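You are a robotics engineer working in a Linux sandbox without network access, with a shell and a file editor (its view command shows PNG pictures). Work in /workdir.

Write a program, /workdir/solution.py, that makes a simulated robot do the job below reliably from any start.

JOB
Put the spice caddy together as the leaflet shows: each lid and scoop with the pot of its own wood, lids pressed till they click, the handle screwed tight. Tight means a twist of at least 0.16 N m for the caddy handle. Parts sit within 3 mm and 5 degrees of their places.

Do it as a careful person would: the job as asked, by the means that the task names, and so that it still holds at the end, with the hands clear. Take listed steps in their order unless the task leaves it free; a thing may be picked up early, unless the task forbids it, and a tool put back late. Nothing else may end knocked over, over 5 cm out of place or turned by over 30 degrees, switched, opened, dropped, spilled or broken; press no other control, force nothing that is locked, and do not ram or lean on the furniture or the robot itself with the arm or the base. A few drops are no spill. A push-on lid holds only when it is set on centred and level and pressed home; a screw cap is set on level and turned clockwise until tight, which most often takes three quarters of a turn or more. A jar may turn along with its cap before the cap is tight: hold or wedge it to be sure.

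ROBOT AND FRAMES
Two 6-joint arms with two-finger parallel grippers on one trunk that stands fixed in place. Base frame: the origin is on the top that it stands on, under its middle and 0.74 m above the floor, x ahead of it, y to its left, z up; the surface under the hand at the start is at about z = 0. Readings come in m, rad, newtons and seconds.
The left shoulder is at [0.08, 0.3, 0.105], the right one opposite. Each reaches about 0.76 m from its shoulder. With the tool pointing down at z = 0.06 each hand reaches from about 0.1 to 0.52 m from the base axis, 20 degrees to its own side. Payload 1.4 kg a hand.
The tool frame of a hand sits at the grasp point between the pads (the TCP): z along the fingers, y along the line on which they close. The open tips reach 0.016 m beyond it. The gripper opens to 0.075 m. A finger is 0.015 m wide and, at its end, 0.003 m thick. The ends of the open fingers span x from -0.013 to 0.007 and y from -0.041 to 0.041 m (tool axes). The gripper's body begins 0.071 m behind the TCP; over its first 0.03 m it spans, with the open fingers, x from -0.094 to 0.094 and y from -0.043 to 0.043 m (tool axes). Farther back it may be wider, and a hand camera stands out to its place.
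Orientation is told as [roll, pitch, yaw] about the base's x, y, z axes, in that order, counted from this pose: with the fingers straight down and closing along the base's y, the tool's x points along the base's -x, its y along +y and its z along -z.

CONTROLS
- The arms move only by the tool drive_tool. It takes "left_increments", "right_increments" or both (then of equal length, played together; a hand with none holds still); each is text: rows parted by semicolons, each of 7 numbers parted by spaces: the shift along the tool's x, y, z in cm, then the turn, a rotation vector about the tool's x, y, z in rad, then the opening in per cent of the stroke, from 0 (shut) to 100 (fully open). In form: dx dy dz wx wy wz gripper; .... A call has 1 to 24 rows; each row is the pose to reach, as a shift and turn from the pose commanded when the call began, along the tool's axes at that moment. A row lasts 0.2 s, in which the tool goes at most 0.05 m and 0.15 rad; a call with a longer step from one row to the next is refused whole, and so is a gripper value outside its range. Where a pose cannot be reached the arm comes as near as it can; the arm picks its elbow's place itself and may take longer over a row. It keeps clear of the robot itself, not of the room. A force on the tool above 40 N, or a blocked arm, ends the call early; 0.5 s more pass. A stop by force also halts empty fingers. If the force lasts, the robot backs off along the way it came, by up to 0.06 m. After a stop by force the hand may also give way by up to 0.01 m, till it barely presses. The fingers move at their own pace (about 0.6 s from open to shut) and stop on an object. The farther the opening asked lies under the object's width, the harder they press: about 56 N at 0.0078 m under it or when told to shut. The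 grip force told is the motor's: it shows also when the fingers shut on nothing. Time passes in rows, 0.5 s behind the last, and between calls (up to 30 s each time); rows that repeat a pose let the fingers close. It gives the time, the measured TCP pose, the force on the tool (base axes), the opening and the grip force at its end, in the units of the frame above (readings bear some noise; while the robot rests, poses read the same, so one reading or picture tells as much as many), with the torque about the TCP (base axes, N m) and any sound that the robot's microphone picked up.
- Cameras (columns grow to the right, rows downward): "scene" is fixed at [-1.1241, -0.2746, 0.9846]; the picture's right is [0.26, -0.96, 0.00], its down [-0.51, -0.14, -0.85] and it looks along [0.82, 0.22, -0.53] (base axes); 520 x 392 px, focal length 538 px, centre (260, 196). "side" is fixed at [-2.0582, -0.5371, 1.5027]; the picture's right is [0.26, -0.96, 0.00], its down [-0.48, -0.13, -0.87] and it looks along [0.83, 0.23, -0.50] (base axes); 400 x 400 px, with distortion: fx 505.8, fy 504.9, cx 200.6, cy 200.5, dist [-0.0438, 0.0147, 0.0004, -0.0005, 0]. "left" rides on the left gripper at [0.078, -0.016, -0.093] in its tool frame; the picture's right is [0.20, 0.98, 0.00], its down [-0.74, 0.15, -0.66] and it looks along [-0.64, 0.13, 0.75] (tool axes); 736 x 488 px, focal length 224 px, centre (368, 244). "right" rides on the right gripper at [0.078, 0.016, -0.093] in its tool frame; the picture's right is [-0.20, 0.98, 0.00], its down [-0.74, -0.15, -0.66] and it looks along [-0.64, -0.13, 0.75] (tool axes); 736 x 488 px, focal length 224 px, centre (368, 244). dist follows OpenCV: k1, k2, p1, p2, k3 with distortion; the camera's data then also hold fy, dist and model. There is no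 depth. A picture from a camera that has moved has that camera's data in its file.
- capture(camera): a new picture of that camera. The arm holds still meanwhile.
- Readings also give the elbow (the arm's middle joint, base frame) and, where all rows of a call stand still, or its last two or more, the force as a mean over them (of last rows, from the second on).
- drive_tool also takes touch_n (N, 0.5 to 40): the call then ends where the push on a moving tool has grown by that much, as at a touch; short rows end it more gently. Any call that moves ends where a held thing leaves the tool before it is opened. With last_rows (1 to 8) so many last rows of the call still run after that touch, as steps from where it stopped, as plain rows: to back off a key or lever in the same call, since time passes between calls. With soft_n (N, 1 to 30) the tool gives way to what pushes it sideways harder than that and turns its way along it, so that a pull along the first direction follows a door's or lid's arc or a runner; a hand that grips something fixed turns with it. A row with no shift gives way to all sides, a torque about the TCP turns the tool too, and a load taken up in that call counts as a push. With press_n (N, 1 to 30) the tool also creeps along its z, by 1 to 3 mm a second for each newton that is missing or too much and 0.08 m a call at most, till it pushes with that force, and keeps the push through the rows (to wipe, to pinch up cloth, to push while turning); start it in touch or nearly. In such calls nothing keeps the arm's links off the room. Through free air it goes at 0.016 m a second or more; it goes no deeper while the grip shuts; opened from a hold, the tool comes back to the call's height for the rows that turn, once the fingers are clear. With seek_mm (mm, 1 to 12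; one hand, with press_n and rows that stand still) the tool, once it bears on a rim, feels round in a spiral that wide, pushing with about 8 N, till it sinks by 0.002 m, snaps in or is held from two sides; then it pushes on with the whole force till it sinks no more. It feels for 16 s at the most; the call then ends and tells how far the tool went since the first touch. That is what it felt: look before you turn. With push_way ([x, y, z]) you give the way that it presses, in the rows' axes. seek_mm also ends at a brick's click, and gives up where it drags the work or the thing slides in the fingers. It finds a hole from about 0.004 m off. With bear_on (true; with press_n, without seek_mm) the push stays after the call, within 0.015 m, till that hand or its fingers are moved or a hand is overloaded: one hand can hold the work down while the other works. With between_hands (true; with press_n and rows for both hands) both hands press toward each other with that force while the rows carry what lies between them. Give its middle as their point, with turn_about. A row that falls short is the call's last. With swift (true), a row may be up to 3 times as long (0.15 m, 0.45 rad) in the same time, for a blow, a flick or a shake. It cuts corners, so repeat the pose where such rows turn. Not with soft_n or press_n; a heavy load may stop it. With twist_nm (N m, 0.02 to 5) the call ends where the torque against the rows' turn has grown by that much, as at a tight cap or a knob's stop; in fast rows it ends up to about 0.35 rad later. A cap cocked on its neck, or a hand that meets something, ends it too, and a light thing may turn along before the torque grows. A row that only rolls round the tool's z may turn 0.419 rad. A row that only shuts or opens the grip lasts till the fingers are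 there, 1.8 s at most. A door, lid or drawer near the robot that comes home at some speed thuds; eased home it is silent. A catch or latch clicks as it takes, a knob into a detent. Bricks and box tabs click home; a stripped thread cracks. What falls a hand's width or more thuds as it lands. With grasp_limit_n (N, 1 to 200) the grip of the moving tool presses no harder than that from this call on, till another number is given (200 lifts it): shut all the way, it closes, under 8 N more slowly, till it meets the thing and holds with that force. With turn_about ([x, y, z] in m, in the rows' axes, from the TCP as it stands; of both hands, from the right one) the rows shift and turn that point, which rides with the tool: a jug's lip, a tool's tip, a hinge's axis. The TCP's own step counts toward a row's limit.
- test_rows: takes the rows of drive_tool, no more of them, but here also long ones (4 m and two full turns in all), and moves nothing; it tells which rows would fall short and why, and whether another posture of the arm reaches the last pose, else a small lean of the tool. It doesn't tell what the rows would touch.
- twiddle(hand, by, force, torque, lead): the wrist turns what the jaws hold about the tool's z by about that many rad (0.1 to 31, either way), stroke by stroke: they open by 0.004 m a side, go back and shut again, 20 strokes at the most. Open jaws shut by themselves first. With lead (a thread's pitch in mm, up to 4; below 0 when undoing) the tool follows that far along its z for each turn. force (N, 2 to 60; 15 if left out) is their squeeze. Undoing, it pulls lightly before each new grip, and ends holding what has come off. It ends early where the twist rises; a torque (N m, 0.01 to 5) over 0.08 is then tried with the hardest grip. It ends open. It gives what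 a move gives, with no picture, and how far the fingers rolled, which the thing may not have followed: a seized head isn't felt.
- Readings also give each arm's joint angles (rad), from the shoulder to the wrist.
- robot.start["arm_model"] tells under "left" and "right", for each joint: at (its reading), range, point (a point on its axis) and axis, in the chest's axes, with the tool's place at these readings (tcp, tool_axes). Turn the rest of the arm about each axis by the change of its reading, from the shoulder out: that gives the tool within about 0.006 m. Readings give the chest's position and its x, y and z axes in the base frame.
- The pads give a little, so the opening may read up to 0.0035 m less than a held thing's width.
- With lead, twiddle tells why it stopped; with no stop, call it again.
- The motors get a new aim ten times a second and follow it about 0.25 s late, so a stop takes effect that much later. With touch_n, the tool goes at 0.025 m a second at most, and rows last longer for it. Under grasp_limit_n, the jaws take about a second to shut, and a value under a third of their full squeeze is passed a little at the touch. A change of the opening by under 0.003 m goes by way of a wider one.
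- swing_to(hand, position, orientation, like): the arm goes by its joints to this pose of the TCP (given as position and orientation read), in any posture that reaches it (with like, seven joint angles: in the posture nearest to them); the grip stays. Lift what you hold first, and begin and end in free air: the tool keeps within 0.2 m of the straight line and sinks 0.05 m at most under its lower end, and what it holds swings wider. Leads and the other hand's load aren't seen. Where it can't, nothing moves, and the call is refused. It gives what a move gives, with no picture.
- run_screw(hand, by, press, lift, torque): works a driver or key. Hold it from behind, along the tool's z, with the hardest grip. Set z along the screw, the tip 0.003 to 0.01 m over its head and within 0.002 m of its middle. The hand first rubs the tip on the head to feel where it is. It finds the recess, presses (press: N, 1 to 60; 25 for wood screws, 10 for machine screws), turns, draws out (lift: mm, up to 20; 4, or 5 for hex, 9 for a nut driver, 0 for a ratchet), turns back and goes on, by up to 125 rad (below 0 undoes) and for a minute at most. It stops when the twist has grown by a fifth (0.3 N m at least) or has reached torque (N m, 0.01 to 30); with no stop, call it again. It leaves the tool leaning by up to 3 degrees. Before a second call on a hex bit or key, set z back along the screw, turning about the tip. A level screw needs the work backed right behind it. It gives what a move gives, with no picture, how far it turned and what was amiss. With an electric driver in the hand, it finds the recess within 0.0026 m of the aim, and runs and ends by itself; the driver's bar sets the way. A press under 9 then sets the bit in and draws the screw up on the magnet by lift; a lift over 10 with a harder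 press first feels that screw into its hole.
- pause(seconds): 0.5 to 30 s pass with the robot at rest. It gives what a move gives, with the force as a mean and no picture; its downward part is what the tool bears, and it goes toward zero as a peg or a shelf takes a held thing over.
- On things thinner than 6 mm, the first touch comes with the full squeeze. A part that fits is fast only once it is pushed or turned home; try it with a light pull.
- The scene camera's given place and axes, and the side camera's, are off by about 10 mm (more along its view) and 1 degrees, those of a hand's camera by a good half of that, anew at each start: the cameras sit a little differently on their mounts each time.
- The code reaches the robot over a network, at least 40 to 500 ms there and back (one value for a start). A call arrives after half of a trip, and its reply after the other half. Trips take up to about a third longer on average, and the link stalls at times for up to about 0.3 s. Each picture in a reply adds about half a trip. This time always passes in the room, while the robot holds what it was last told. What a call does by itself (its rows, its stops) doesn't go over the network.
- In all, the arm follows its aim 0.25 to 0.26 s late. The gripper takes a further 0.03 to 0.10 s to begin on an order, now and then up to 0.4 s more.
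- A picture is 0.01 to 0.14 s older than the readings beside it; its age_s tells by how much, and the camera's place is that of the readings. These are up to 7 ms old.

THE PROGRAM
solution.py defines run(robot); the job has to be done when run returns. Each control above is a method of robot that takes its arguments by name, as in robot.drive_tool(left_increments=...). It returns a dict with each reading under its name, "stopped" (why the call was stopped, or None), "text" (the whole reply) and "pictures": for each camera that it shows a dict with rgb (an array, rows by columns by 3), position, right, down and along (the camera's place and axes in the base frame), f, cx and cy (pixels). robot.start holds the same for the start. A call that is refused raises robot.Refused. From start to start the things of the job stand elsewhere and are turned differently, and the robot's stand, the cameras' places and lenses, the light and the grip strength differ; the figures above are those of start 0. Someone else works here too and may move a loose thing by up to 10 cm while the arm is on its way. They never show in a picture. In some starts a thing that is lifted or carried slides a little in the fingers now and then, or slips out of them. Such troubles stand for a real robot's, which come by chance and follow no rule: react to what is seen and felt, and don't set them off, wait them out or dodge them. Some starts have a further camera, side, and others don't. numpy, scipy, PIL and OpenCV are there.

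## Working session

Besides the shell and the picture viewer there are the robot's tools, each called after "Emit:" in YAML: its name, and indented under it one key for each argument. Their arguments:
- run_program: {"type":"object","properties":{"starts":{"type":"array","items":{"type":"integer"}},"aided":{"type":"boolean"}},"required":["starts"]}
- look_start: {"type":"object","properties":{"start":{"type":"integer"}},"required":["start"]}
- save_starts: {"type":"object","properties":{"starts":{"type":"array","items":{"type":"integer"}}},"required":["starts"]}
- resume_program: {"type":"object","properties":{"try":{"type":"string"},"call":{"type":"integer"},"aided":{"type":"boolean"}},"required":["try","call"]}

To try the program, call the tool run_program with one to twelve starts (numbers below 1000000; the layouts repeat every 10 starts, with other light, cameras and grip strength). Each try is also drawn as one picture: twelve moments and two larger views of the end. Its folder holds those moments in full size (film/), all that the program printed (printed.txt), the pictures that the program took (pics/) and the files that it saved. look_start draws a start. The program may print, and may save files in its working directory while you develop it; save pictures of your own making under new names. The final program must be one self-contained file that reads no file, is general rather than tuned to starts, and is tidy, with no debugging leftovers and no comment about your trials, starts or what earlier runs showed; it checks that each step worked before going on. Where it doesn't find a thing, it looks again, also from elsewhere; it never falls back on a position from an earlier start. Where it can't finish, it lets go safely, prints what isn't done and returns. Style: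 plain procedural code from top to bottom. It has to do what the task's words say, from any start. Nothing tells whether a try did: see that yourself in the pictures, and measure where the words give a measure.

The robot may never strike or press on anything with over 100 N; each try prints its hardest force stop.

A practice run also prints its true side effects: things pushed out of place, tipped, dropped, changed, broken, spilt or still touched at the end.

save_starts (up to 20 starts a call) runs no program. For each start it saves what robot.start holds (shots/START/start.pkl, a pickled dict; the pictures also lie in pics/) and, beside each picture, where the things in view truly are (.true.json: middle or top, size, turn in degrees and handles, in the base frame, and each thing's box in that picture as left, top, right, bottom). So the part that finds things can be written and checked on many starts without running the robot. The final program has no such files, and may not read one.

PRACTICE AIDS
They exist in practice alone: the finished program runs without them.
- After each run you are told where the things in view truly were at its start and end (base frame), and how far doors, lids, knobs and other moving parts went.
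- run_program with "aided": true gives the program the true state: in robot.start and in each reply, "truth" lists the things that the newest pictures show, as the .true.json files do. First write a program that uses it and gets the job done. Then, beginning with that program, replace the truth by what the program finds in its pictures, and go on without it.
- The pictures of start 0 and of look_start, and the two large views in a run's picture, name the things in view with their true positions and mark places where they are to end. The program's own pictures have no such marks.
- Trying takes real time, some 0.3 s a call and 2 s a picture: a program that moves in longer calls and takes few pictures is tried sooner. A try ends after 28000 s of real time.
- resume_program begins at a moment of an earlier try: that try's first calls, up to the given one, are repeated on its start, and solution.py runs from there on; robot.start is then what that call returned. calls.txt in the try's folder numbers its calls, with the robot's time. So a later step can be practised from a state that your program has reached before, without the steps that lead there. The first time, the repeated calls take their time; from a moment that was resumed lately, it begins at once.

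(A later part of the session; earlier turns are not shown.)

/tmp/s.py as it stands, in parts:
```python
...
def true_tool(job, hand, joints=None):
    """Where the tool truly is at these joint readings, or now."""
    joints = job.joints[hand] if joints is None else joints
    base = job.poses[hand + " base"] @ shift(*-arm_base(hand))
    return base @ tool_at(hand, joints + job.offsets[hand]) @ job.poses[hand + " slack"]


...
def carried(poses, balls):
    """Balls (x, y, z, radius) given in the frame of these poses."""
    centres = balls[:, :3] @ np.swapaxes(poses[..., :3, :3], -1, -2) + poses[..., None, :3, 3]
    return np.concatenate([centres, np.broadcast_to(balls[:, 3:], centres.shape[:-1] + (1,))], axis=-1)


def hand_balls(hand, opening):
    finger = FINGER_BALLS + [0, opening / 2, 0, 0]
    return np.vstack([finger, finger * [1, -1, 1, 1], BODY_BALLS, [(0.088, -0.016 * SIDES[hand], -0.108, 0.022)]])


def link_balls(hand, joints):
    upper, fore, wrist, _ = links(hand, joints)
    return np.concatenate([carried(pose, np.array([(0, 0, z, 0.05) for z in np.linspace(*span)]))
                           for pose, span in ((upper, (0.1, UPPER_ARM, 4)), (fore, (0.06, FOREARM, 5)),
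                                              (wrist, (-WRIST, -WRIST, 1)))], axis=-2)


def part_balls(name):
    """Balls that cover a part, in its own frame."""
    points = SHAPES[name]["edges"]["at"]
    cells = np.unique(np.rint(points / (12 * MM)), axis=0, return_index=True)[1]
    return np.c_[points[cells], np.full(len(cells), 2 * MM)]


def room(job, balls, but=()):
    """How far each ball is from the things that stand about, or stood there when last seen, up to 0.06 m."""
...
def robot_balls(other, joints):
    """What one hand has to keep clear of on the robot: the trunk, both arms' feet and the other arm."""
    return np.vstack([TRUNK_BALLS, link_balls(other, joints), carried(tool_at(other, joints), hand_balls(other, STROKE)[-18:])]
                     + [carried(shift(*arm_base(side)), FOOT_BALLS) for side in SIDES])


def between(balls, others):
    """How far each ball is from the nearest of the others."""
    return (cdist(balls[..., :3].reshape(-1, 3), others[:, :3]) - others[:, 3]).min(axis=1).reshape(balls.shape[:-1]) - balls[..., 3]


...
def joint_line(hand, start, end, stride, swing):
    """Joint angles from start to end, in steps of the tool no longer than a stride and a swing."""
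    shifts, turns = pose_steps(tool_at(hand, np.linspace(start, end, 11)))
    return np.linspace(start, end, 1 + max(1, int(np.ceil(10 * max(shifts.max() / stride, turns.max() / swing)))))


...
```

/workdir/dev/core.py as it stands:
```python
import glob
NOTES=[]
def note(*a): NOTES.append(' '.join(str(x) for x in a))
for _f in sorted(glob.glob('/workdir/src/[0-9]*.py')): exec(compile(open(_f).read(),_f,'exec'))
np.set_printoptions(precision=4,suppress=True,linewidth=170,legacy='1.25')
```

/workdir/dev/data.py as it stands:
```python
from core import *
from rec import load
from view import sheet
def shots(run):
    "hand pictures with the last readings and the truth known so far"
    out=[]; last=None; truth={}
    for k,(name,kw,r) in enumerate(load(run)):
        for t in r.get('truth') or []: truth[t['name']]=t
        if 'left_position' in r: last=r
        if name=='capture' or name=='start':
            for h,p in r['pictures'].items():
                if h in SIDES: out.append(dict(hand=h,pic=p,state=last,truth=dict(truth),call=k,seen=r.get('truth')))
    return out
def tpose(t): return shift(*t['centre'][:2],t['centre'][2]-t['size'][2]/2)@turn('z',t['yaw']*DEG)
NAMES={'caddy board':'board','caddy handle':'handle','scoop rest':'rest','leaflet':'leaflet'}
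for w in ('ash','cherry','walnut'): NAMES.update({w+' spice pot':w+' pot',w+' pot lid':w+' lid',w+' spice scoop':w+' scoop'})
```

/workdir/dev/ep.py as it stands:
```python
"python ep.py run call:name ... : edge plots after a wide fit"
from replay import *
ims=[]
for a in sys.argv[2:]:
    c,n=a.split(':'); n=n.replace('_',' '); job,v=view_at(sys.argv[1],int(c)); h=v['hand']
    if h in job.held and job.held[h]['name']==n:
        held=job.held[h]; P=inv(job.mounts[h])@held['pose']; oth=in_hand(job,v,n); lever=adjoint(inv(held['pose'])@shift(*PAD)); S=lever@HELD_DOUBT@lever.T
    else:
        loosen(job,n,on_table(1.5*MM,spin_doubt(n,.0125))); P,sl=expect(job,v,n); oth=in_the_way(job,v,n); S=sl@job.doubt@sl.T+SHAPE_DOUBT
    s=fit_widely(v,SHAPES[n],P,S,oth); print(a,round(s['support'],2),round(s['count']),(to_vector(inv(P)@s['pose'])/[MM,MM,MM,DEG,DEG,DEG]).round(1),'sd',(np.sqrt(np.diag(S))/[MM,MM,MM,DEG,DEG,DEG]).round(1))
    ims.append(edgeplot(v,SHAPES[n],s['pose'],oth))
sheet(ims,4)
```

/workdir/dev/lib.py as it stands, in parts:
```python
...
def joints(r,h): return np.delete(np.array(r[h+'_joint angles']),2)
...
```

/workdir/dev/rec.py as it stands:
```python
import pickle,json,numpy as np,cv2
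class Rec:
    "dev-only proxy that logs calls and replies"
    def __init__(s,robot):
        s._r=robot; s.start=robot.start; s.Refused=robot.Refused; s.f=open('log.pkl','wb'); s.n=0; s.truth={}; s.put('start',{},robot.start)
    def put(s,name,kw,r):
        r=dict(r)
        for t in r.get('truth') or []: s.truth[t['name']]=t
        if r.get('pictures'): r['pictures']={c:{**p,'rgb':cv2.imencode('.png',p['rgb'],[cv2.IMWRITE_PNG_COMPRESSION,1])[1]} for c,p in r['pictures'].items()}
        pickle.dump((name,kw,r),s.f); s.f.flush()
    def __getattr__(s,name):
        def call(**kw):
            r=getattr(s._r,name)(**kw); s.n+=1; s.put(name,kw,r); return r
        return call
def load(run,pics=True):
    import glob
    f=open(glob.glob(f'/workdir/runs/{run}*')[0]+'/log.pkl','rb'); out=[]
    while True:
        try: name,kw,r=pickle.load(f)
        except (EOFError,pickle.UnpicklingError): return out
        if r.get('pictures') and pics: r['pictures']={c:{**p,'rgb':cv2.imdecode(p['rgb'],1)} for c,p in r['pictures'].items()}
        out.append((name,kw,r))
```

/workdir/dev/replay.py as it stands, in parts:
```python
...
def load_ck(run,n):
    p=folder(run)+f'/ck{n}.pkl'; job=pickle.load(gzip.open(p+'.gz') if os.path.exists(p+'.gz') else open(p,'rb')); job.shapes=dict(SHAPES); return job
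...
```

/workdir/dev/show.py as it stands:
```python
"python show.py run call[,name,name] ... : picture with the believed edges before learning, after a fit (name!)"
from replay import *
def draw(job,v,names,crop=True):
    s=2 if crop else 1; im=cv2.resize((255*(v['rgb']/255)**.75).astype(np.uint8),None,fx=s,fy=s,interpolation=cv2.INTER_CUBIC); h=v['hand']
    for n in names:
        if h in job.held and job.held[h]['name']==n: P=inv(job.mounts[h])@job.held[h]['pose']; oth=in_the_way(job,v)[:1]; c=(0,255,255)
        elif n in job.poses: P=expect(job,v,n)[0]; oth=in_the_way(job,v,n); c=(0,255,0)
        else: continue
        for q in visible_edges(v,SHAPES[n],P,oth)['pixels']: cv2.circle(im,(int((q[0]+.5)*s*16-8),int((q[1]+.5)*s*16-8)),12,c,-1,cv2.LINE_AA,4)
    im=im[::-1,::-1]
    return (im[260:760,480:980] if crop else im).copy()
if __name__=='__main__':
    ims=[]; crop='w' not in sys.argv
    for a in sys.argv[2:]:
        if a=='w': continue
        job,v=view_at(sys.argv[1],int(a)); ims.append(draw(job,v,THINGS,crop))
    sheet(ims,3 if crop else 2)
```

```bash
cd /workdir; awk '$1>=345 && $1<=372' runs/022_start59/notes.txt | grep -v "blob\|held\|placed" | grep -v "see [^b]" | cut -c1-150; cd dev;  export OMP_NUM_THREADS=1 OPENBLAS_NUM_THREADS=1; grep -h "drive" ../runs/022*/notes.txt | grep -v "heard" | python -c "
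import sys,re,numpy as np
for l in sys.stdin:
    m=np.array(re.findall(r'miss \[([^\]]*)\]',l)[0].split(),float)
    if np.linalg.norm(m)>20: print(l[:130].rstrip())
" | head -40
```

```text
345 drive l 9  miss [-0.5 -0.2  0.4] F [-0.6, -1.3, -2.0] 0.0256  
345 travel right 2 [ -2.  32.  79.  68.  91. -17.]
346 drive r 10  miss [0.9 0.5 0.3] F [-3.6, 0.2, 0.1] 0.035  
348 drive r 7  miss [-0.8 -1.9 -1. ] F [0.4, -0.5, 2.1] 0.035  
349 drive r 7  miss [-0.3 -0.2  1.8] F [0.4, -0.5, 0.6] 0.035  
351 drive r 6  miss [ 0.5 -0.   2.1] F [0.3, -0.6, 1.1] 0.035  
352 drive r 6  miss [-0.2 -0.3 -0.2] F [-0.3, -0.2, 0.7] 0.035  
352 at grasp [ 0.3 -0.1  0.2 -0.1  0.2 -0.2]
353 drive r 1  miss [ 0.2 -0.5 -0.1] F [0.6, -0.5, 3.0] 0.0152  
353 gripped ash scoop 0.0152 0.015 52.5
354 drive r 5  miss [-2.   0.2 -7.2] F [0.0, -0.6, -1.3] 0.0152  
354 lift [-0.3, -0.28, -1.77]
355 drive r 5  miss [ 0.2  0.1 -0.3] F [-0.4, -0.3, -1.8] 0.0152  
356 travel right 2 [103.  36.  73.  68.  90. -75.]
358 drive r 26  miss [-0.4  2.3 -2.6] F [-0.2, 0.4, 0.8] 0.0151  
360 drive r 9  miss [-0.3  0.7 12.5] F [-2.8, 1.1, 7.8] 0.0147  
360 lowered [-0.6  1.2  8.4  0.8  0.   0.2]
361 drive r 2  miss [0.5 0.2 1.1] F [-2.0, 0.5, 1.8] 0.0147  
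362 drive r 1  miss [-0.4 -1.9 -0.5] F [-0.3, 0.6, 0.8] 0.0228  
363 drive r 5  miss [ 1.8 -2.7 -6. ] F [-0.2, -0.3, -1.6] 0.0228  
363 lift [-0.13, -1.02, -1.63]
364 drive r 5  miss [ 0.6 -0.7 -0.4] F [-0.2, 2.3, 0.3] 0.0228  
364 STEP ash scoop
364 plan ash scoop left 36 direct 1.1 1.1 0.1 0.2
364 travel right 2 [-20. -17. 102.  85.  90.   0.]
366 drive r 31  miss [2.4 1.2 0.5] F [2.1, 0.7, 1.4] 0.0228  
366 travel left 4 [124. -10. 128.  65.  99. -55.]
368 drive l 40  miss [-0.4  0.4 -2.4] F [0.5, 0.7, 1.0] 0.0351  
371 drive l 32  miss [ 1.3 -0.1  1.1] F [1.5, 1.9, -0.3] 0.0351  
372 drive l 8  miss [-0.7 -0.5  1. ] F [0.2, -0.1, 1.1] 0.0351  
328 drive r 4  miss [ 6.6 18.5 27.5] F [-0.4, -0.4, 8.7] 0.0176
329 drive r 4  miss [11.7 31.8 46. ] F [-0.9, -2.0, 10.2] 0.0176
358 drive l 4  miss [16.4 -6.  15.8] F [-0.7, 0.3, 10.6] 0.0174
390 drive l 4  miss [11.3 -0.9 16.6] F [0.2, -0.5, 8.6] 0.0177
45 drive l 4  miss [13.  -4.1 16. ] F [-2.6, 0.0, 2.2] 0.03
54 drive l 3  miss [13.6 -0.9 17.1] F [-0.6, 0.9, 5.5] 0.0301
55 drive l 3  miss [15.5 -3.5 18.3] F [-0.9, 1.0, 5.1] 0.0301
56 drive l 3  miss [16.3 -4.3 18.6] F [1.8, -0.3, 5.1] 0.0301
57 drive l 3  miss [15.4 -4.4 18.3] F [-1.2, -0.3, 1.6] 0.0301
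58 drive l 3  miss [12.8 -5.1 16.5] F [0.4, -0.9, 3.5] 0.0301
66 drive l 3  miss [12.9 -1.3 17.3] F [1.3, -1.2, 6.7] 0.0301
67 drive l 3  miss [14.9 -2.9 18.6] F [3.2, -1.7, 6.4] 0.0301
68 drive l 3  miss [15.5 -4.  18.6] F [1.0, -0.1, 5.7] 0.0301
69 drive l 3  miss [14.5 -4.3 17.9] F [-4.7, 0.1, 3.5] 0.0301
70 drive l 3  miss [11.9 -4.7 15.8] F [-3.6, -1.3, 3.5] 0.0301
79 drive l 3  miss [16.2 -2.9 15.8] F [0.9, -1.1, 3.8] 0.0302
80 drive l 3  miss [16.7 -3.8 15.9] F [-0.4, -0.6, 4.1] 0.0302
81 drive l 3  miss [15.1 -4.6 15. ] F [-0.3, -1.3, -0.3] 0.0302
90 drive l 3  miss [14.9 -1.4 17.4] F [-0.3, -0.9, 5.3] 0.03
91 drive l 3  miss [16.8 -3.  18.9] F [1.5, 0.3, 5.9] 0.03
92 drive l 3  miss [16.9 -4.3 19. ] F [0.6, -1.0, 4.9] 0.03
93 drive l 3  miss [15.7 -5.5 17.7] F [-5.7, 1.4, 2.8] 0.03
94 drive l 3  miss [12.1 -5.8 15.7] F [-1.6, -0.6, 3.4] 0.03
102 drive l 3  miss [13.8 -1.4 15.2] F [4.4, -1.5, 5.1] 0.03
103 drive l 3  miss [16.  -3.4 16.6] F [2.8, -2.1, 4.5] 0.03
104 drive l 3  miss [16.1 -4.  16.5] F [1.2, -1.1, 2.8] 0.03
105 drive l 3  miss [14.9 -5.  15.5] F [-2.9, 0.1, 2.5] 0.03
114 drive l 3  miss [14.3 -1.6 16.2] F [2.3, -0.4, 4.9] 0.0303
115 drive l 3  miss [16.2 -3.9 17.6] F [2.5, -0.8, 6.0] 0.0303
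116 drive l 3  miss [16.4 -4.8 17.8] F [2.6, -0.4, 2.2] 0.0303
117 drive l 3  miss [15.6 -5.2 16.6] F [-1.7, -0.1, 2.2] 0.0303
118 drive l 3  miss [12.3 -5.9 14.8] F [-1.3, -0.3, 1.2] 0.0303
126 drive l 3  miss [14.1 -1.9 15.5] F [3.2, -1.9, 5.5] 0.0302
127 drive l 3  miss [16.5 -3.2 16.7] F [2.0, -1.5, 5.0] 0.0302
128 drive l 3  miss [17.1 -4.3 17.3] F [2.4, -1.4, 5.0] 0.0302
129 drive l 3  miss [15.9 -5.  16.3] F [-1.6, -0.5, 1.9] 0.0302
130 drive l 3  miss [13.4 -5.9 14.9] F [0.2, -0.3, 0.7] 0.0302
138 drive l 3  miss [13.  -2.  15.1] F [0.9, 0.3, 3.5] 0.0301
139 drive l 3  miss [15.6 -3.6 16.7] F [-0.4, -0.1, 4.5] 0.0301
140 drive l 3  miss [16.1 -4.3 17. ] F [2.2, -0.6, 4.3] 0.0301
```

```bash
cd /workdir/dev; export OMP_NUM_THREADS=1 OPENBLAS_NUM_THREADS=1; grep -h "^3\(4[0-4]\|59\|69\) " ../runs/022_start59/notes.txt | grep "see\|plan" | cut -c1-100; python show.py 022_start59 356 359 369 382 w; python - <<'EOF'
from data import *
L=load('022_start59',False)
for k in range(355,370):
    n,kw,r=L[k]; T={NAMES.get(t['name']):t for t in r.get('truth') or []}
    print(k,n,r.get('time_s'),r.get('right_position'),r.get('left_position'),r.get('heard',''),[(x,T[x]['centre'],T[x]['yaw'],T[x]['tilt']) for x in('board','ash pot') if x in T])
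EOF
```

```text
344    see board 0.89 230 0.4 [ 0.2 -0.2 -0.2  0.1  0.  -0. ]
344    see handle 0.98 90 0.6 [-0.1  0.  -0.1 -0.  -0.   0. ]
344    see cherry lid 0.92 44 0.5 [-0.  -0.1 -0.1  0.  -0.   0. ]
344    see walnut lid 1.0 40 0.4 [ 0.3 -0.4  0.3 -0.4  0.3  0. ]
344    see ash lid 0.96 27 0.4 [-0.  -0.1 -0.  -0.   0.  -0. ]
344 plan ash scoop right 37 [ 2. 12.] inf 4.2 0.0 0.2
369    see ash scoop 0.41 51 2.7 [ 1.3  7.7 -5.3 -0.5  1.3 -1.1]
369    see ash scoop 0.9 110 4.0 [-21.    6.8  -1.5  -0.3  -0.2  19.7]
355 drive_tool 661.0 [0.4324, -0.3254, 0.0627] [0.1749, 0.4379, 0.1943]  [('board', [0.238, 0.178, 0.017], 94.0, 0), ('ash pot', [0.197, 0.095, 0.036], -20.0, 0)]
356 capture None None None  [('board', [0.238, 0.178, 0.017], 94.0, 0), ('ash pot', [0.197, 0.095, 0.036], -20.0, 0)]
357 drive_tool 667.2 [0.0492, 0.1309, 0.1069] [0.1749, 0.4381, 0.1944]  [('board', [0.165, 0.195, 0.017], 72.0, 0), ('ash pot', [0.05, 0.137, 0.047], -112.0, 102)]
358 drive_tool 668.4 [0.0057, 0.1301, 0.0536] [0.175, 0.4381, 0.1945]  [('board', [0.166, 0.195, 0.017], 72.0, 0), ('ash pot', [0.013, 0.165, 0.028], -74.0, 90)]
359 capture None None None  [('board', [0.166, 0.195, 0.017], 72.0, 0), ('ash pot', [0.013, 0.165, 0.028], -74.0, 90)]
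360 drive_tool 671.5 [0.0051, 0.1297, 0.0383] [0.175, 0.4381, 0.1946]  [('board', [0.166, 0.195, 0.017], 72.0, 0), ('ash pot', [0.015, 0.168, 0.028], -81.0, 90)]
361 drive_tool 672.7 [0.0056, 0.1299, 0.0394] [0.175, 0.4381, 0.1946]  [('board', [0.166, 0.195, 0.017], 72.0, 0), ('ash pot', [0.015, 0.168, 0.028], -81.0, 90)]
362 drive_tool 673.9 [0.0052, 0.128, 0.0389] [0.175, 0.4382, 0.1946]  [('board', [0.166, 0.194, 0.017], 72.0, 0), ('ash pot', [-0.008, 0.216, 0.028], -68.0, 90)]
363 drive_tool 675.7 [0.0075, 0.125, 0.0554] [0.175, 0.4382, 0.1947]  [('board', [0.166, 0.194, 0.017], 72.0, 0), ('ash pot', [-0.021, 0.248, 0.028], 112.0, 90)]
364 drive_tool 677.5 [0.0068, 0.1267, 0.0835] [0.175, 0.4382, 0.1947]  [('board', [0.166, 0.194, 0.017], 72.0, 0), ('ash pot', [-0.021, 0.248, 0.028], 112.0, 90)]
365 drive_tool 683.3 [0.2824, -0.3045, 0.1888] [0.175, 0.4383, 0.1947]  [('board', [0.166, 0.194, 0.017], 72.0, 0), ('ash pot', [-0.021, 0.248, 0.028], 112.0, 90)]
366 drive_tool 685.5 [0.2311, -0.3602, 0.1936] [0.175, 0.4383, 0.1948]  [('board', [0.166, 0.194, 0.017], 72.0, 0), ('ash pot', [-0.021, 0.248, 0.028], 112.0, 90)]
367 drive_tool 692.8 [0.2307, -0.3602, 0.1933] [0.067, 0.1196, 0.1815]  [('board', [0.144, 0.158, 0.017], 68.0, 0), ('ash pot', [-0.021, 0.248, 0.028], 112.0, 90)]
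368 drive_tool 696.7 [0.2306, -0.3602, 0.1931] [0.0081, 0.1157, 0.0692]  [('board', [0.144, 0.158, 0.017], 68.0, 0), ('ash pot', [-0.021, 0.248, 0.028], 112.0, 90)]
369 capture None None None  [('board', [0.144, 0.158, 0.017], 68.0, 0), ('ash pot', [-0.021, 0.248, 0.028], 112.0, 90)]
```

View /workdir/pics/m0.png

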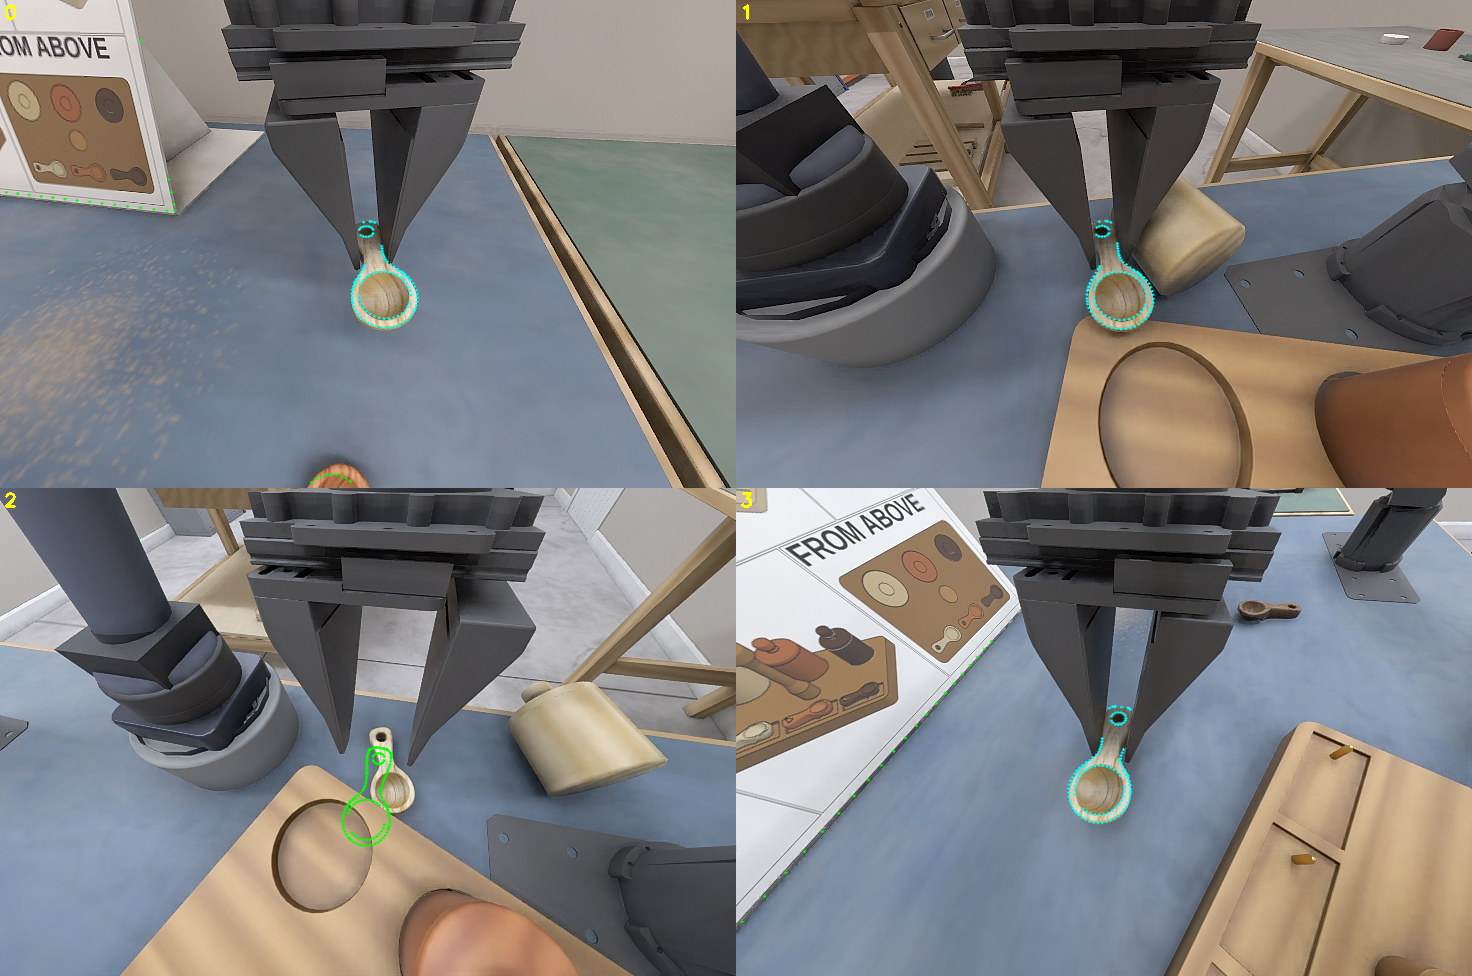

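```bash
cd /workdir/dev; export OMP_NUM_THREADS=1 OPENBLAS_NUM_THREADS=1; cat > t6.py <<'EOF'
from replay import *
job=load_ck('022_start59',356); job.reply={**job.reply}; h='right'; end=np.array([103,36,73,68,90,-75])*DEG
line=joint_line(h,job.joints[h],end,.04,.3); load_=job.held[h]
balls=np.vstack([hand_balls(h,.015),carried(load_['pose'],part_balls(load_['name']))]); B=carried(true_tool(job,h,line),balls); arm=link_balls(h,line); fixed=robot_balls('left',job.joints['left'])
print(list(job.poses),job.lost.keys())
for k,q in enumerate(line): print(true_tool(job,h,q)[:3,3].round(3),*['%6.0f'%(x*1000) for x in (room(job,B[k]).min(),between(B[k],fixed).min(),room(job,arm[k]).min(),between(arm[k],TRUNK_BALLS).min())])
EOF
python t6.py; grep -n "forget\|weeded\|SETBACK\|STEP" ../runs/022_start59/notes.txt | sed -n 1,30p | tr '\n' ';'
```

```text
['left base', 'left slack', 'right base', 'right slack', 'board', 'leaflet', 'rest', 'cherry scoop', 'walnut scoop', 'handle', 'ash pot', 'cherry pot', 'walnut pot', 'ash lid', 'cherry lid', 'walnut lid'] dict_keys([])
[ 0.422 -0.332  0.064]     55    201     60    241
[ 0.425 -0.3    0.063]     60    205     60    235
[ 0.426 -0.269  0.062]     60    209     60    229
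[ 0.425 -0.237  0.062]     60    214     60    223
[ 0.42  -0.205  0.061]     43    218     60    217
[ 0.413 -0.173  0.06 ]     48    224     60    210
[ 0.403 -0.141  0.059]     60    229     60    203
[ 0.39  -0.111  0.058]     60    235     60    196
[ 0.374 -0.081  0.057]     60    241     60    189
[ 0.356 -0.052  0.056]     60    248     60    180
[ 0.335 -0.025  0.055]     58    228     60    169
[0.311 0.001 0.053]     35    200     60    157
[0.285 0.025 0.052]     14    172     60    137
[0.257 0.046 0.051]     10    144     60    117
[0.226 0.066 0.05 ]     -8    118     60     95
[0.194 0.082 0.048]    -25     94     60     71
[0.159 0.096 0.047]    -23     72     60     46
[0.124 0.107 0.046]     -8     55     60     20
[0.087 0.114 0.044]     22     41     60     -5
[0.049 0.118 0.043]     55     32     60    -33
[0.01  0.119 0.042]     60     28     60    -61
141:24 STEP handle;409:177 STEP ash pot;465:202 STEP cherry pot;526:227 STEP walnut pot;581:251 STEP ash lid;657:278 STEP cherry lid;663:280 SETBACK the cherry lid is not where it was;664:280 STEP cherry lid;668:282 STEP cherry lid;760:317 STEP walnut lid;831:344 STEP ash scoop;861:364 STEP ash scoop;890:382 SETBACK the board is not where it was;891:382 STEP ash scoop;896:385 STEP ash scoop;1027:426 STEP cherry scoop;1107:460 STEP walnut scoop;1177:486 STEP whole caddy;
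```

```bash
cd /workdir; awk '($1>=368 && $1<=402) || ($1>=448 && $1<=475)' runs/022_start53/notes.txt | grep -v "blob\|held tight\|placed\|travel\|  see\|at grasp\| lift" | cut -c1-125 | grep -v "drive.*\]  *0.0[0-9]*  *$"; cd dev; python - <<'EOF'
from data import *
L=load('022_start53',False); last={}
for k in range(365,len(L)):
    n,kw,r=L[k]; T={NAMES.get(t['name']):t for t in r.get('truth') or []}
    if k in(374,375,393,394): print(k,r.get('time_s'),r.get('right_position'),r.get('left_position'),r.get('heard',''),r.get('right_opening'),r.get('left_opening'))
    for x in('walnut lid','ash scoop','cherry scoop'):
        if x in T and n=='capture' and (x not in last or norm(np.subtract(T[x]['centre'],last[x]))>.004): last[x]=T[x]['centre']; print('   ',k,x,T[x]['centre'],T[x]['yaw'],T[x]['tilt'])
EOF
```

```text
370 gripped ash scoop 0.0147 0.015 55.8
373    held wide 0.76 49 [ 5.  -0.5  0.3 -0.3  0.5 -1.5]
375 drive r 26  miss [0.8 1.7 2.4] F [0.0, -0.1, 0.4] 0.0 stopped in row 2 (right hand): the held thing left the tool; the co
375 SETBACK the right arm was stopped: stopped in row 2 (right hand): the held thing left the tool; the commanded pose is now
375 STEP ash scoop
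378 STEP ash scoop
380 found ash scoop 0.84 0.27
380 plan ash scoop left 6 direct 1.5 1.5 0.1 0.4
390 gripped ash scoop 0.0133 0.015 55.8
393    held wide 0.81 41 [ 4.8 -0.1  1.7  0.1  3.2  0.6]
394 drive l 18  miss [ -58.8 -231.2   49.3] F [-2.6, 3.3, -2.0] 0.0 stopped in row 8 (left hand): the held thing left the too
394 SETBACK the left arm was stopped: stopped in row 8 (left hand): the held thing left the tool; the commanded pose is now t
394 STEP ash scoop
397 STEP ash scoop
399 found ash scoop 0.84 0.22
399 plan ash scoop left 6 direct 1.4 1.4 0.0 0.4
449 line up [ 0.4  4.2 16.7  0.8 -0.3 -0.2]
450 lowered [0.1 0.1 2.4 0.2 0.  0.3]
461 SETBACK the cherry scoop does not sit in its place
461 STEP cherry scoop
462 STEP cherry scoop
462 plan cherry scoop left 31 [34. 36.] 14.1 13.8 4.3 2.4
470 gripped cherry scoop 0.0162 0.018 55.6
473    held wide 0.86 19 [-0.   0.3  0.4  1.  -1.6 -0.1]
    367 walnut lid [0.531, 0.136, 0.071] -169.0 0
    367 ash scoop [0.222, -0.102, 0.007] 117.0 0
    367 cherry scoop [0.344, -0.03, 0.007] -28.0 0
    373 ash scoop [0.22, -0.094, 0.052] 116.0 2
374 692.6 [0.2847, -0.1456, 0.0492] [0.176, 0.4379, 0.1916]  0.0151 0.0256
375 693.8 [0.2847, -0.1454, 0.0493] [0.176, 0.4381, 0.1916]  0.0 0.0256
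    380 ash scoop [0.293, -0.152, 0.007] -35.0 0
393 None None None  None None
    393 ash scoop [0.294, -0.151, 0.051] -34.0 3
394 731.4 [0.2269, -0.3582, 0.1905] [0.3151, 0.035, 0.123]  0.075 0.0
    399 ash scoop [0.268, -0.027, 0.007] -71.0 0
    410 ash scoop [0.267, -0.023, 0.052] -71.0 3
    412 ash scoop [0.383, 0.247, 0.061] -71.0 3
    415 ash scoop [0.38, 0.249, 0.051] -71.0 3
    423 ash scoop [0.38, 0.251, 0.024] -71.0 0
    434 cherry scoop [0.349, -0.033, 0.053] -27.0 0
    436 cherry scoop [0.403, 0.172, 0.061] -70.0 13
    439 cherry scoop [0.407, 0.176, 0.046] -70.0 12
    442 cherry scoop [0.406, 0.175, 0.039] -71.0 12
    455 cherry scoop [0.41, 0.18, 0.024] -61.0 0
    473 cherry scoop [0.402, 0.199, 0.068] -61.0 1
    475 cherry scoop [0.331, 0.353, 0.035] 1.0 2
    482 cherry scoop [0.337, 0.361, 0.007] 1.0 0
    491 cherry scoop [0.336, 0.363, 0.053] 4.0 5
    493 cherry scoop [0.408, 0.178, 0.069] -70.0 16
    496 cherry scoop [0.405, 0.18, 0.044] -70.0 15
    499 cherry scoop [0.407, 0.18, 0.04] -70.0 16
    512 cherry scoop [0.409, 0.18, 0.024] -71.0 0
```

```bash
cd /workdir; grep -n "stopped\|force" runs/022_start50/notes.txt | cut -c1-260; awk '($1>=396 && $1<=408) || ($1>=476 && $1<=500)' runs/022_start50/notes.txt | grep -v "blob\|held tight\|placed\|travel" | grep -v "see [^wa]\|see [a-z]* [pl]" | cut -c1-125
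```

```text
1336:497 drive l 1  miss [-0.9  0.9  7.3] F [0.9, -2.1, 0.7] 0.0141 stopped in row 1 (left hand): the force on the tool passed its limit at 40 N (the readings are from after the stop); the commanded pose is now the measured one {'stops so far': '1, the hardest
396 STEP ash scoop
396 plan ash scoop right 5 direct 1.5 1.5 0.0 0.2
397 drive l 12  miss [-1.1 -0.4  1.2] F [1.9, 0.1, 1.0] 0.0258  
398 drive r 16  miss [0.6 0.4 1.9] F [0.7, -0.4, 2.0] 0.0356  
399    see ash scoop 0.95 114 1.0 [-1.1  1.2 -1.6  0.1  0.4 -0. ]
399    see walnut scoop 0.85 42 0.6 [-0.2 -0.1 -0.  -0.  -0.1  0. ]
400 drive r 10  miss [-1.9  0.3 -1.6] F [0.2, 0.1, -0.6] 0.0356  
401 drive r 8  miss [-0.4  0.   0.8] F [-1.0, 1.4, 0.7] 0.0356  
402    see ash scoop 0.88 113 1.3 [-0.8 -1.3  0.5 -0.1  0.4 -0.4]
402    see walnut scoop 0.85 38 1.2 [-0.1 -0.1  0.6  0.1  0.   0. ]
403 drive r 7  miss [-0.1  0.3 -0.5] F [-0.8, 0.6, 1.6] 0.0356  
404 drive r 6  miss [ 0.2 -0.7  0.5] F [-0.4, 0.1, 1.0] 0.0356  
404 at grasp [ 0.5 -0.4 -0.6 -0.5 -0.2 -0.3]
405 drive r 1  miss [-0.3 -1.3 -0.5] F [-0.9, -1.5, 0.9] 0.0138  
405 gripped ash scoop 0.0138 0.015 55.9
406 drive r 5  miss [ 0.3 -0.  -1.7] F [-1.1, 0.1, -1.3] 0.0138  
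406 lift [-0.32, 0.43, -1.31]
407 drive r 5  miss [-0.1 -1.4  0.4] F [-0.7, 0.0, -1.3] 0.0138  
408    held wide 0.81 52 [2.7 0.4 1.2 0.7 1.4 0.2]
476 drive r 24  miss [ 0.4  0.1 -0.1] F [1.8, 0.2, 1.9] 0.022  
478 drive l 29  miss [-1.6  0.7 -0.4] F [-2.2, 3.3, -0.6] 0.0346  
479    see walnut scoop 0.83 78 2.4 [-2.9 -5.9 -1.   0.1 -0.3  0.4]
480 drive l 12  miss [ 0.4 -0.7 -4.8] F [1.9, -3.3, 0.3] 0.0346  
481 drive l 7  miss [-0.1  0.6  1.1] F [1.7, -2.6, 1.0] 0.0346  
482    see walnut scoop 0.83 103 1.4 [-0.1  1.1  0.8  0.4 -0.3 -0.2]
483 drive l 8  miss [-0.8 -0.6  3.8] F [2.3, -4.2, 3.7] 0.0346  
484 drive l 8  miss [-0.3 -0.2 11.4] F [1.4, -3.9, 7.1] 0.0346  
484 at grasp [ -0.6  -0.8 -11.4  -1.   -0.6  -0. ]
485 drive l 1  miss [-1.3  1.1 -0. ] F [0.3, -1.7, 5.4] 0.0001  
485 gripped walnut scoop 0.0001 0.015 43.2
486 drive l 2  miss [-0.5 -0.4 -0. ] F [0.5, -1.8, 6.5] 0.0001  
487 drive l 1  miss [ 1.4 -1.6 -7.5] F [0.3, 0.1, 0.7] 0.0352  
487 SETBACK the fingers did not close on the walnut scoop as they should
487 STEP walnut scoop
488 drive l 5  miss [ -1.2   1.6 -18. ] F [0.2, -0.1, -1.5] 0.0352  
488 lift [0.4, 0.12, -1.49]
489 drive l 13  miss [ 0.2 -0.1  5.6] F [-2.5, 4.8, -3.0] 0.0352  
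489 STEP walnut scoop
489 plan walnut scoop left 4 direct 0.2 0.2 0.0 0.1
490 drive l 5  miss [-0.  -2.9  2.3] F [-0.4, -1.1, 1.9] 0.0352  
491    see walnut scoop 0.81 92 4.4 [-0.6  1.5 -0.3  0.3  0.1 -3.4]
492 drive l 9  miss [-2.4  2.  -3.2] F [-0.3, -1.0, 0.8] 0.0352  
493 drive l 7  miss [-0.1 -0.8  1.8] F [-0.6, -0.9, 1.0] 0.0352  
494    see walnut scoop 0.86 104 1.5 [ 0.4  0.2  0.3  0.3 -0.  -1.1]
495 drive l 8  miss [ 0.5  0.1 -0.4] F [-0.7, -0.4, 0.8] 0.0352  
496 drive l 6  miss [ 0.8 -0.6 -0.4] F [-0.2, -2.1, 0.6] 0.0352  
496 at grasp [-0.1  1.1  0.3  0.4 -0.8 -0.1]
497 drive l 1  miss [-0.9  0.9  7.3] F [0.9, -2.1, 0.7] 0.0141 stopped in row 1 (left hand): the force on the tool passed its
497 gripped walnut scoop 0.0141 0.015 56.1
498 drive l 5  miss [-1.   1.2 -6.2] F [-1.2, 1.1, -0.3] 0.0141  {'stops so far': '1, the hardest at 40 N'}
498 lift [-1.36, 1.05, -0.87]
499 drive l 5  miss [-0.6  0.6 -5.8] F [0.3, 0.7, -2.7] 0.0141  {'stops so far': '1, the hardest at 40 N'}
500    held wide 0.81 46 [5.7 0.2 5.3 0.8 0.8 1.3]
```

```bash
cd /workdir/dev; export OMP_NUM_THREADS=1 OPENBLAS_NUM_THREADS=1; grep -h "^3\(6[0-9]\|7[0-3]\|8[0-9]\|9[0-3]\) \|^4\(0[0-9]\|1[0-5]\) " ../runs/022_start53/notes.txt | grep "plan\|at grasp\|gripped\|held" | cut -c1-100;  python ep.py 022_start53 367:ash_scoop 373:ash_scoop 393:ash_scoop 410:ash_scoop | cut -c1-80; echo; grep -h -A1 "gripped.*scoop" ../runs/02[12]*/notes.txt >/dev/null; for f in ../runs/02[12]*/notes.txt; do awk '/ plan .*scoop/{p=$5" "$6} /gripped.*scoop/{g=$5; w=1} /held wide/&&w{sub(/.*held wide/,""); print p,g,$0; w=0}' $f; done | sort -k2,2n | cut -c1-70 | paste - -
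```

```text
361 plan ash scoop right 4 [ 30. -16.] 59.1 4.7 0.1 0.4
369 at grasp [-0.1 -1.2 -0.2  0.1  0.3 -0.1]
370 gripped ash scoop 0.0147 0.015 55.8
373    held tight 0.22 16 [ 0.2 -0.   0.2 -0.  -0.3  0. ]
373    held wide 0.76 49 [ 5.  -0.5  0.3 -0.3  0.5 -1.5]
380 plan ash scoop left 6 direct 1.5 1.5 0.1 0.4
389 at grasp [-1.4 -0.3 -4.5 -0.2 -0.7 -0.1]
390 gripped ash scoop 0.0133 0.015 55.8
393    held tight 0.11 7 [ 0.3  0.   0.3  0.  -0.6  0. ]
393    held wide 0.81 41 [ 4.8 -0.1  1.7  0.1  3.2  0.6]
406 at grasp [ 1.2  1.2 -0.4 -0.5  0.3 -0.2]
407 gripped ash scoop 0.014 0.015 55.9
410    held tight 0.09 5 [0. 0. 0. 0. 0. 0.]
410    held wide 0.74 38 [ 3.5 -0.   3.  -0.6  1.   1.2]
412    held tight 0.66 35 [-0.   0.   0.  -0.  -0.3  0. ]
412    held wide 0.71 40 [ 1.  -0.2  5.  -1.  -9.8  0.1]
415    held tight 0.7 36 [-0.  -0.  -0.  -0.  -0.1  0. ]
415    held wide 0.73 38 [-0.2 -0.1  0.1 -1.3 -0.1  0.5]
367:ash_scoop 0.84 114 [-0.1  0.   0.3  0.1 -0.   0. ] sd [1.6 1.6 0.8 0.4 0.4 0
373:ash_scoop 0.76 49 [ 5.  -0.5  0.3 -0.3  0.5 -1.5] sd [3.3 0.9 3.1 2.  6.  2.
393:ash_scoop 0.81 41 [ 4.8 -0.1  1.7  0.1  3.2  0.6] sd [3.6 1.  3.  2.  6.  2.
410:ash_scoop 0.74 38 [ 3.5 -0.   3.  -0.6  1.   1.2] sd [3.3 0.8 3.  2.  6.  2.

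left 4 0.0141  0.81 46 [5.7 0.2 5.3 0.8 0.8 1.3]	left 4 0.0148  0.79 46 [ 4.8  0.   1.4  0.1  0.1 -0.2]
left 4 0.0156  0.65 51 [ 5.7 -0.1  4.2 -1.  -4.2 -0.1]	right 4 0.0137  0.84 51 [ 1.7 -0.1  2.7 -0.7  2.4  0.2]
right 4 0.0147  0.76 49 [ 5.  -0.5  0.3 -0.3  0.5 -1.5]	right 4 0.0149  0.77 52 [ 4.  -0.2  2.6 -1.9  3.3  0.1]
right 4 0.0181  0.66 51 [ 3.4  0.9  3.1  1.1  4.2 -2.5]	right 4 0.0187  0.77 59 [ 2.7  0.9  0.8  1.9  0.9 -3.8]
left 5 0.0147  0.81 47 [ 6.6 -0.2  2.   0.1  0.5  0.2]	left 5 0.0148  0.89 51 [ 3.1 -0.1  2.   0.2  3.3 -0.5]
right 5 0.0138  0.81 52 [2.7 0.4 1.2 0.7 1.4 0.2]	right 5 0.0145  0.84 51 [ 2.7 -0.1  2.7 -1.1  4.  -0.7]
right 5 0.0146  0.71 46 [ 6.8  0.1  2.5  0.3 -0.4 -0.3]	left 6 0.0133  0.81 41 [ 4.8 -0.1  1.7  0.1  3.2  0.6]
left 6 0.014  0.74 38 [ 3.5 -0.   3.  -0.6  1.   1.2]	right 6 0.0142  0.88 52 [ 4.6 -0.   1.9 -0.4  1.5  0.3]
right 13 0.0281  0.92 106 [-0.5 -0.4 -0.3 -1.7 -1.6 -0.7]	left 14 0.0278  0.98 119 [-0.1  0.3 -0.3 -0.7 -1.1 -0.8]
left 15 0.0281  0.86 105 [-0.5 -0.2  1.1  2.9  1.4  2.4]	left 31 0.0162  0.86 19 [-0.   0.3  0.4  1.  -1.6 -0.1]
left 36 0.0145  0.91 102 [-0.   0.7  1.3  2.1  0.5  0.1]	left 36 0.0147  0.92 96 [-0.2  0.5  0.8  1.3  0.   0.1]
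left 36 0.015  0.92 104 [-0.1  0.1  0.2  1.5  0.3 -0.5]	left 36 0.0151  0.94 100 [-0.1  0.2  1.   2.1  0.4 -1.1]
left 36 0.0151  0.95 102 [-0.6  0.1  0.1  1.   0.4 -0.3]	left 36 0.0155  0.86 99 [-0.3 -0.1  0.8  4.2  1.2 -1.5]
left 36 0.0156  0.91 104 [ 2.3 -0.   0.5  1.9 -0.4 -0.3]	right 36 0.0154  0.9 102 [ 1.5 -0.7  1.  -0.  -0.8 -0.7]
left 37 0.0136  0.9 95 [0.1 0.6 0.6 1.  0.5 0.6]	right 37 0.0152  0.91 102 [ 0.8 -0.3  1.   0.4  0.3 -0.2]
right 37 0.0154  0.91 100 [ 1.  -0.1  0.7 -0.5 -0.2 -0.2]	left 38 0.0149  0.91 99 [1.3 0.4 0.6 1.1 0.3 0.4]
right 39 0.0138  0.86 95 [-2.3 -0.1  0.1 -0.9  1.4  0.2]	right 40 0.0117  0.6 58 [-3.5 -1.3  3.5 -5.2  1.4  1.3]
left 49 0.0278  0.9 89 [ 0.3 -0.2  0.6  1.2  0.3  0.7]	left 49 0.0278  0.94 93 [ 0.3  0.3  0.3 -0.2  0.3 -0.7]
right 49 0.0277  0.9 85 [-0.8 -0.2  1.   0.5  0.1  0.8]	left 50 0.0276  0.84 76 [-0.1 -0.1  0.8 -0.3  0.7 -0.2]
right 50 0.0278  0.8 69 [ 0.1 -0.5  1.   2.1  0.2  2.6]	
```

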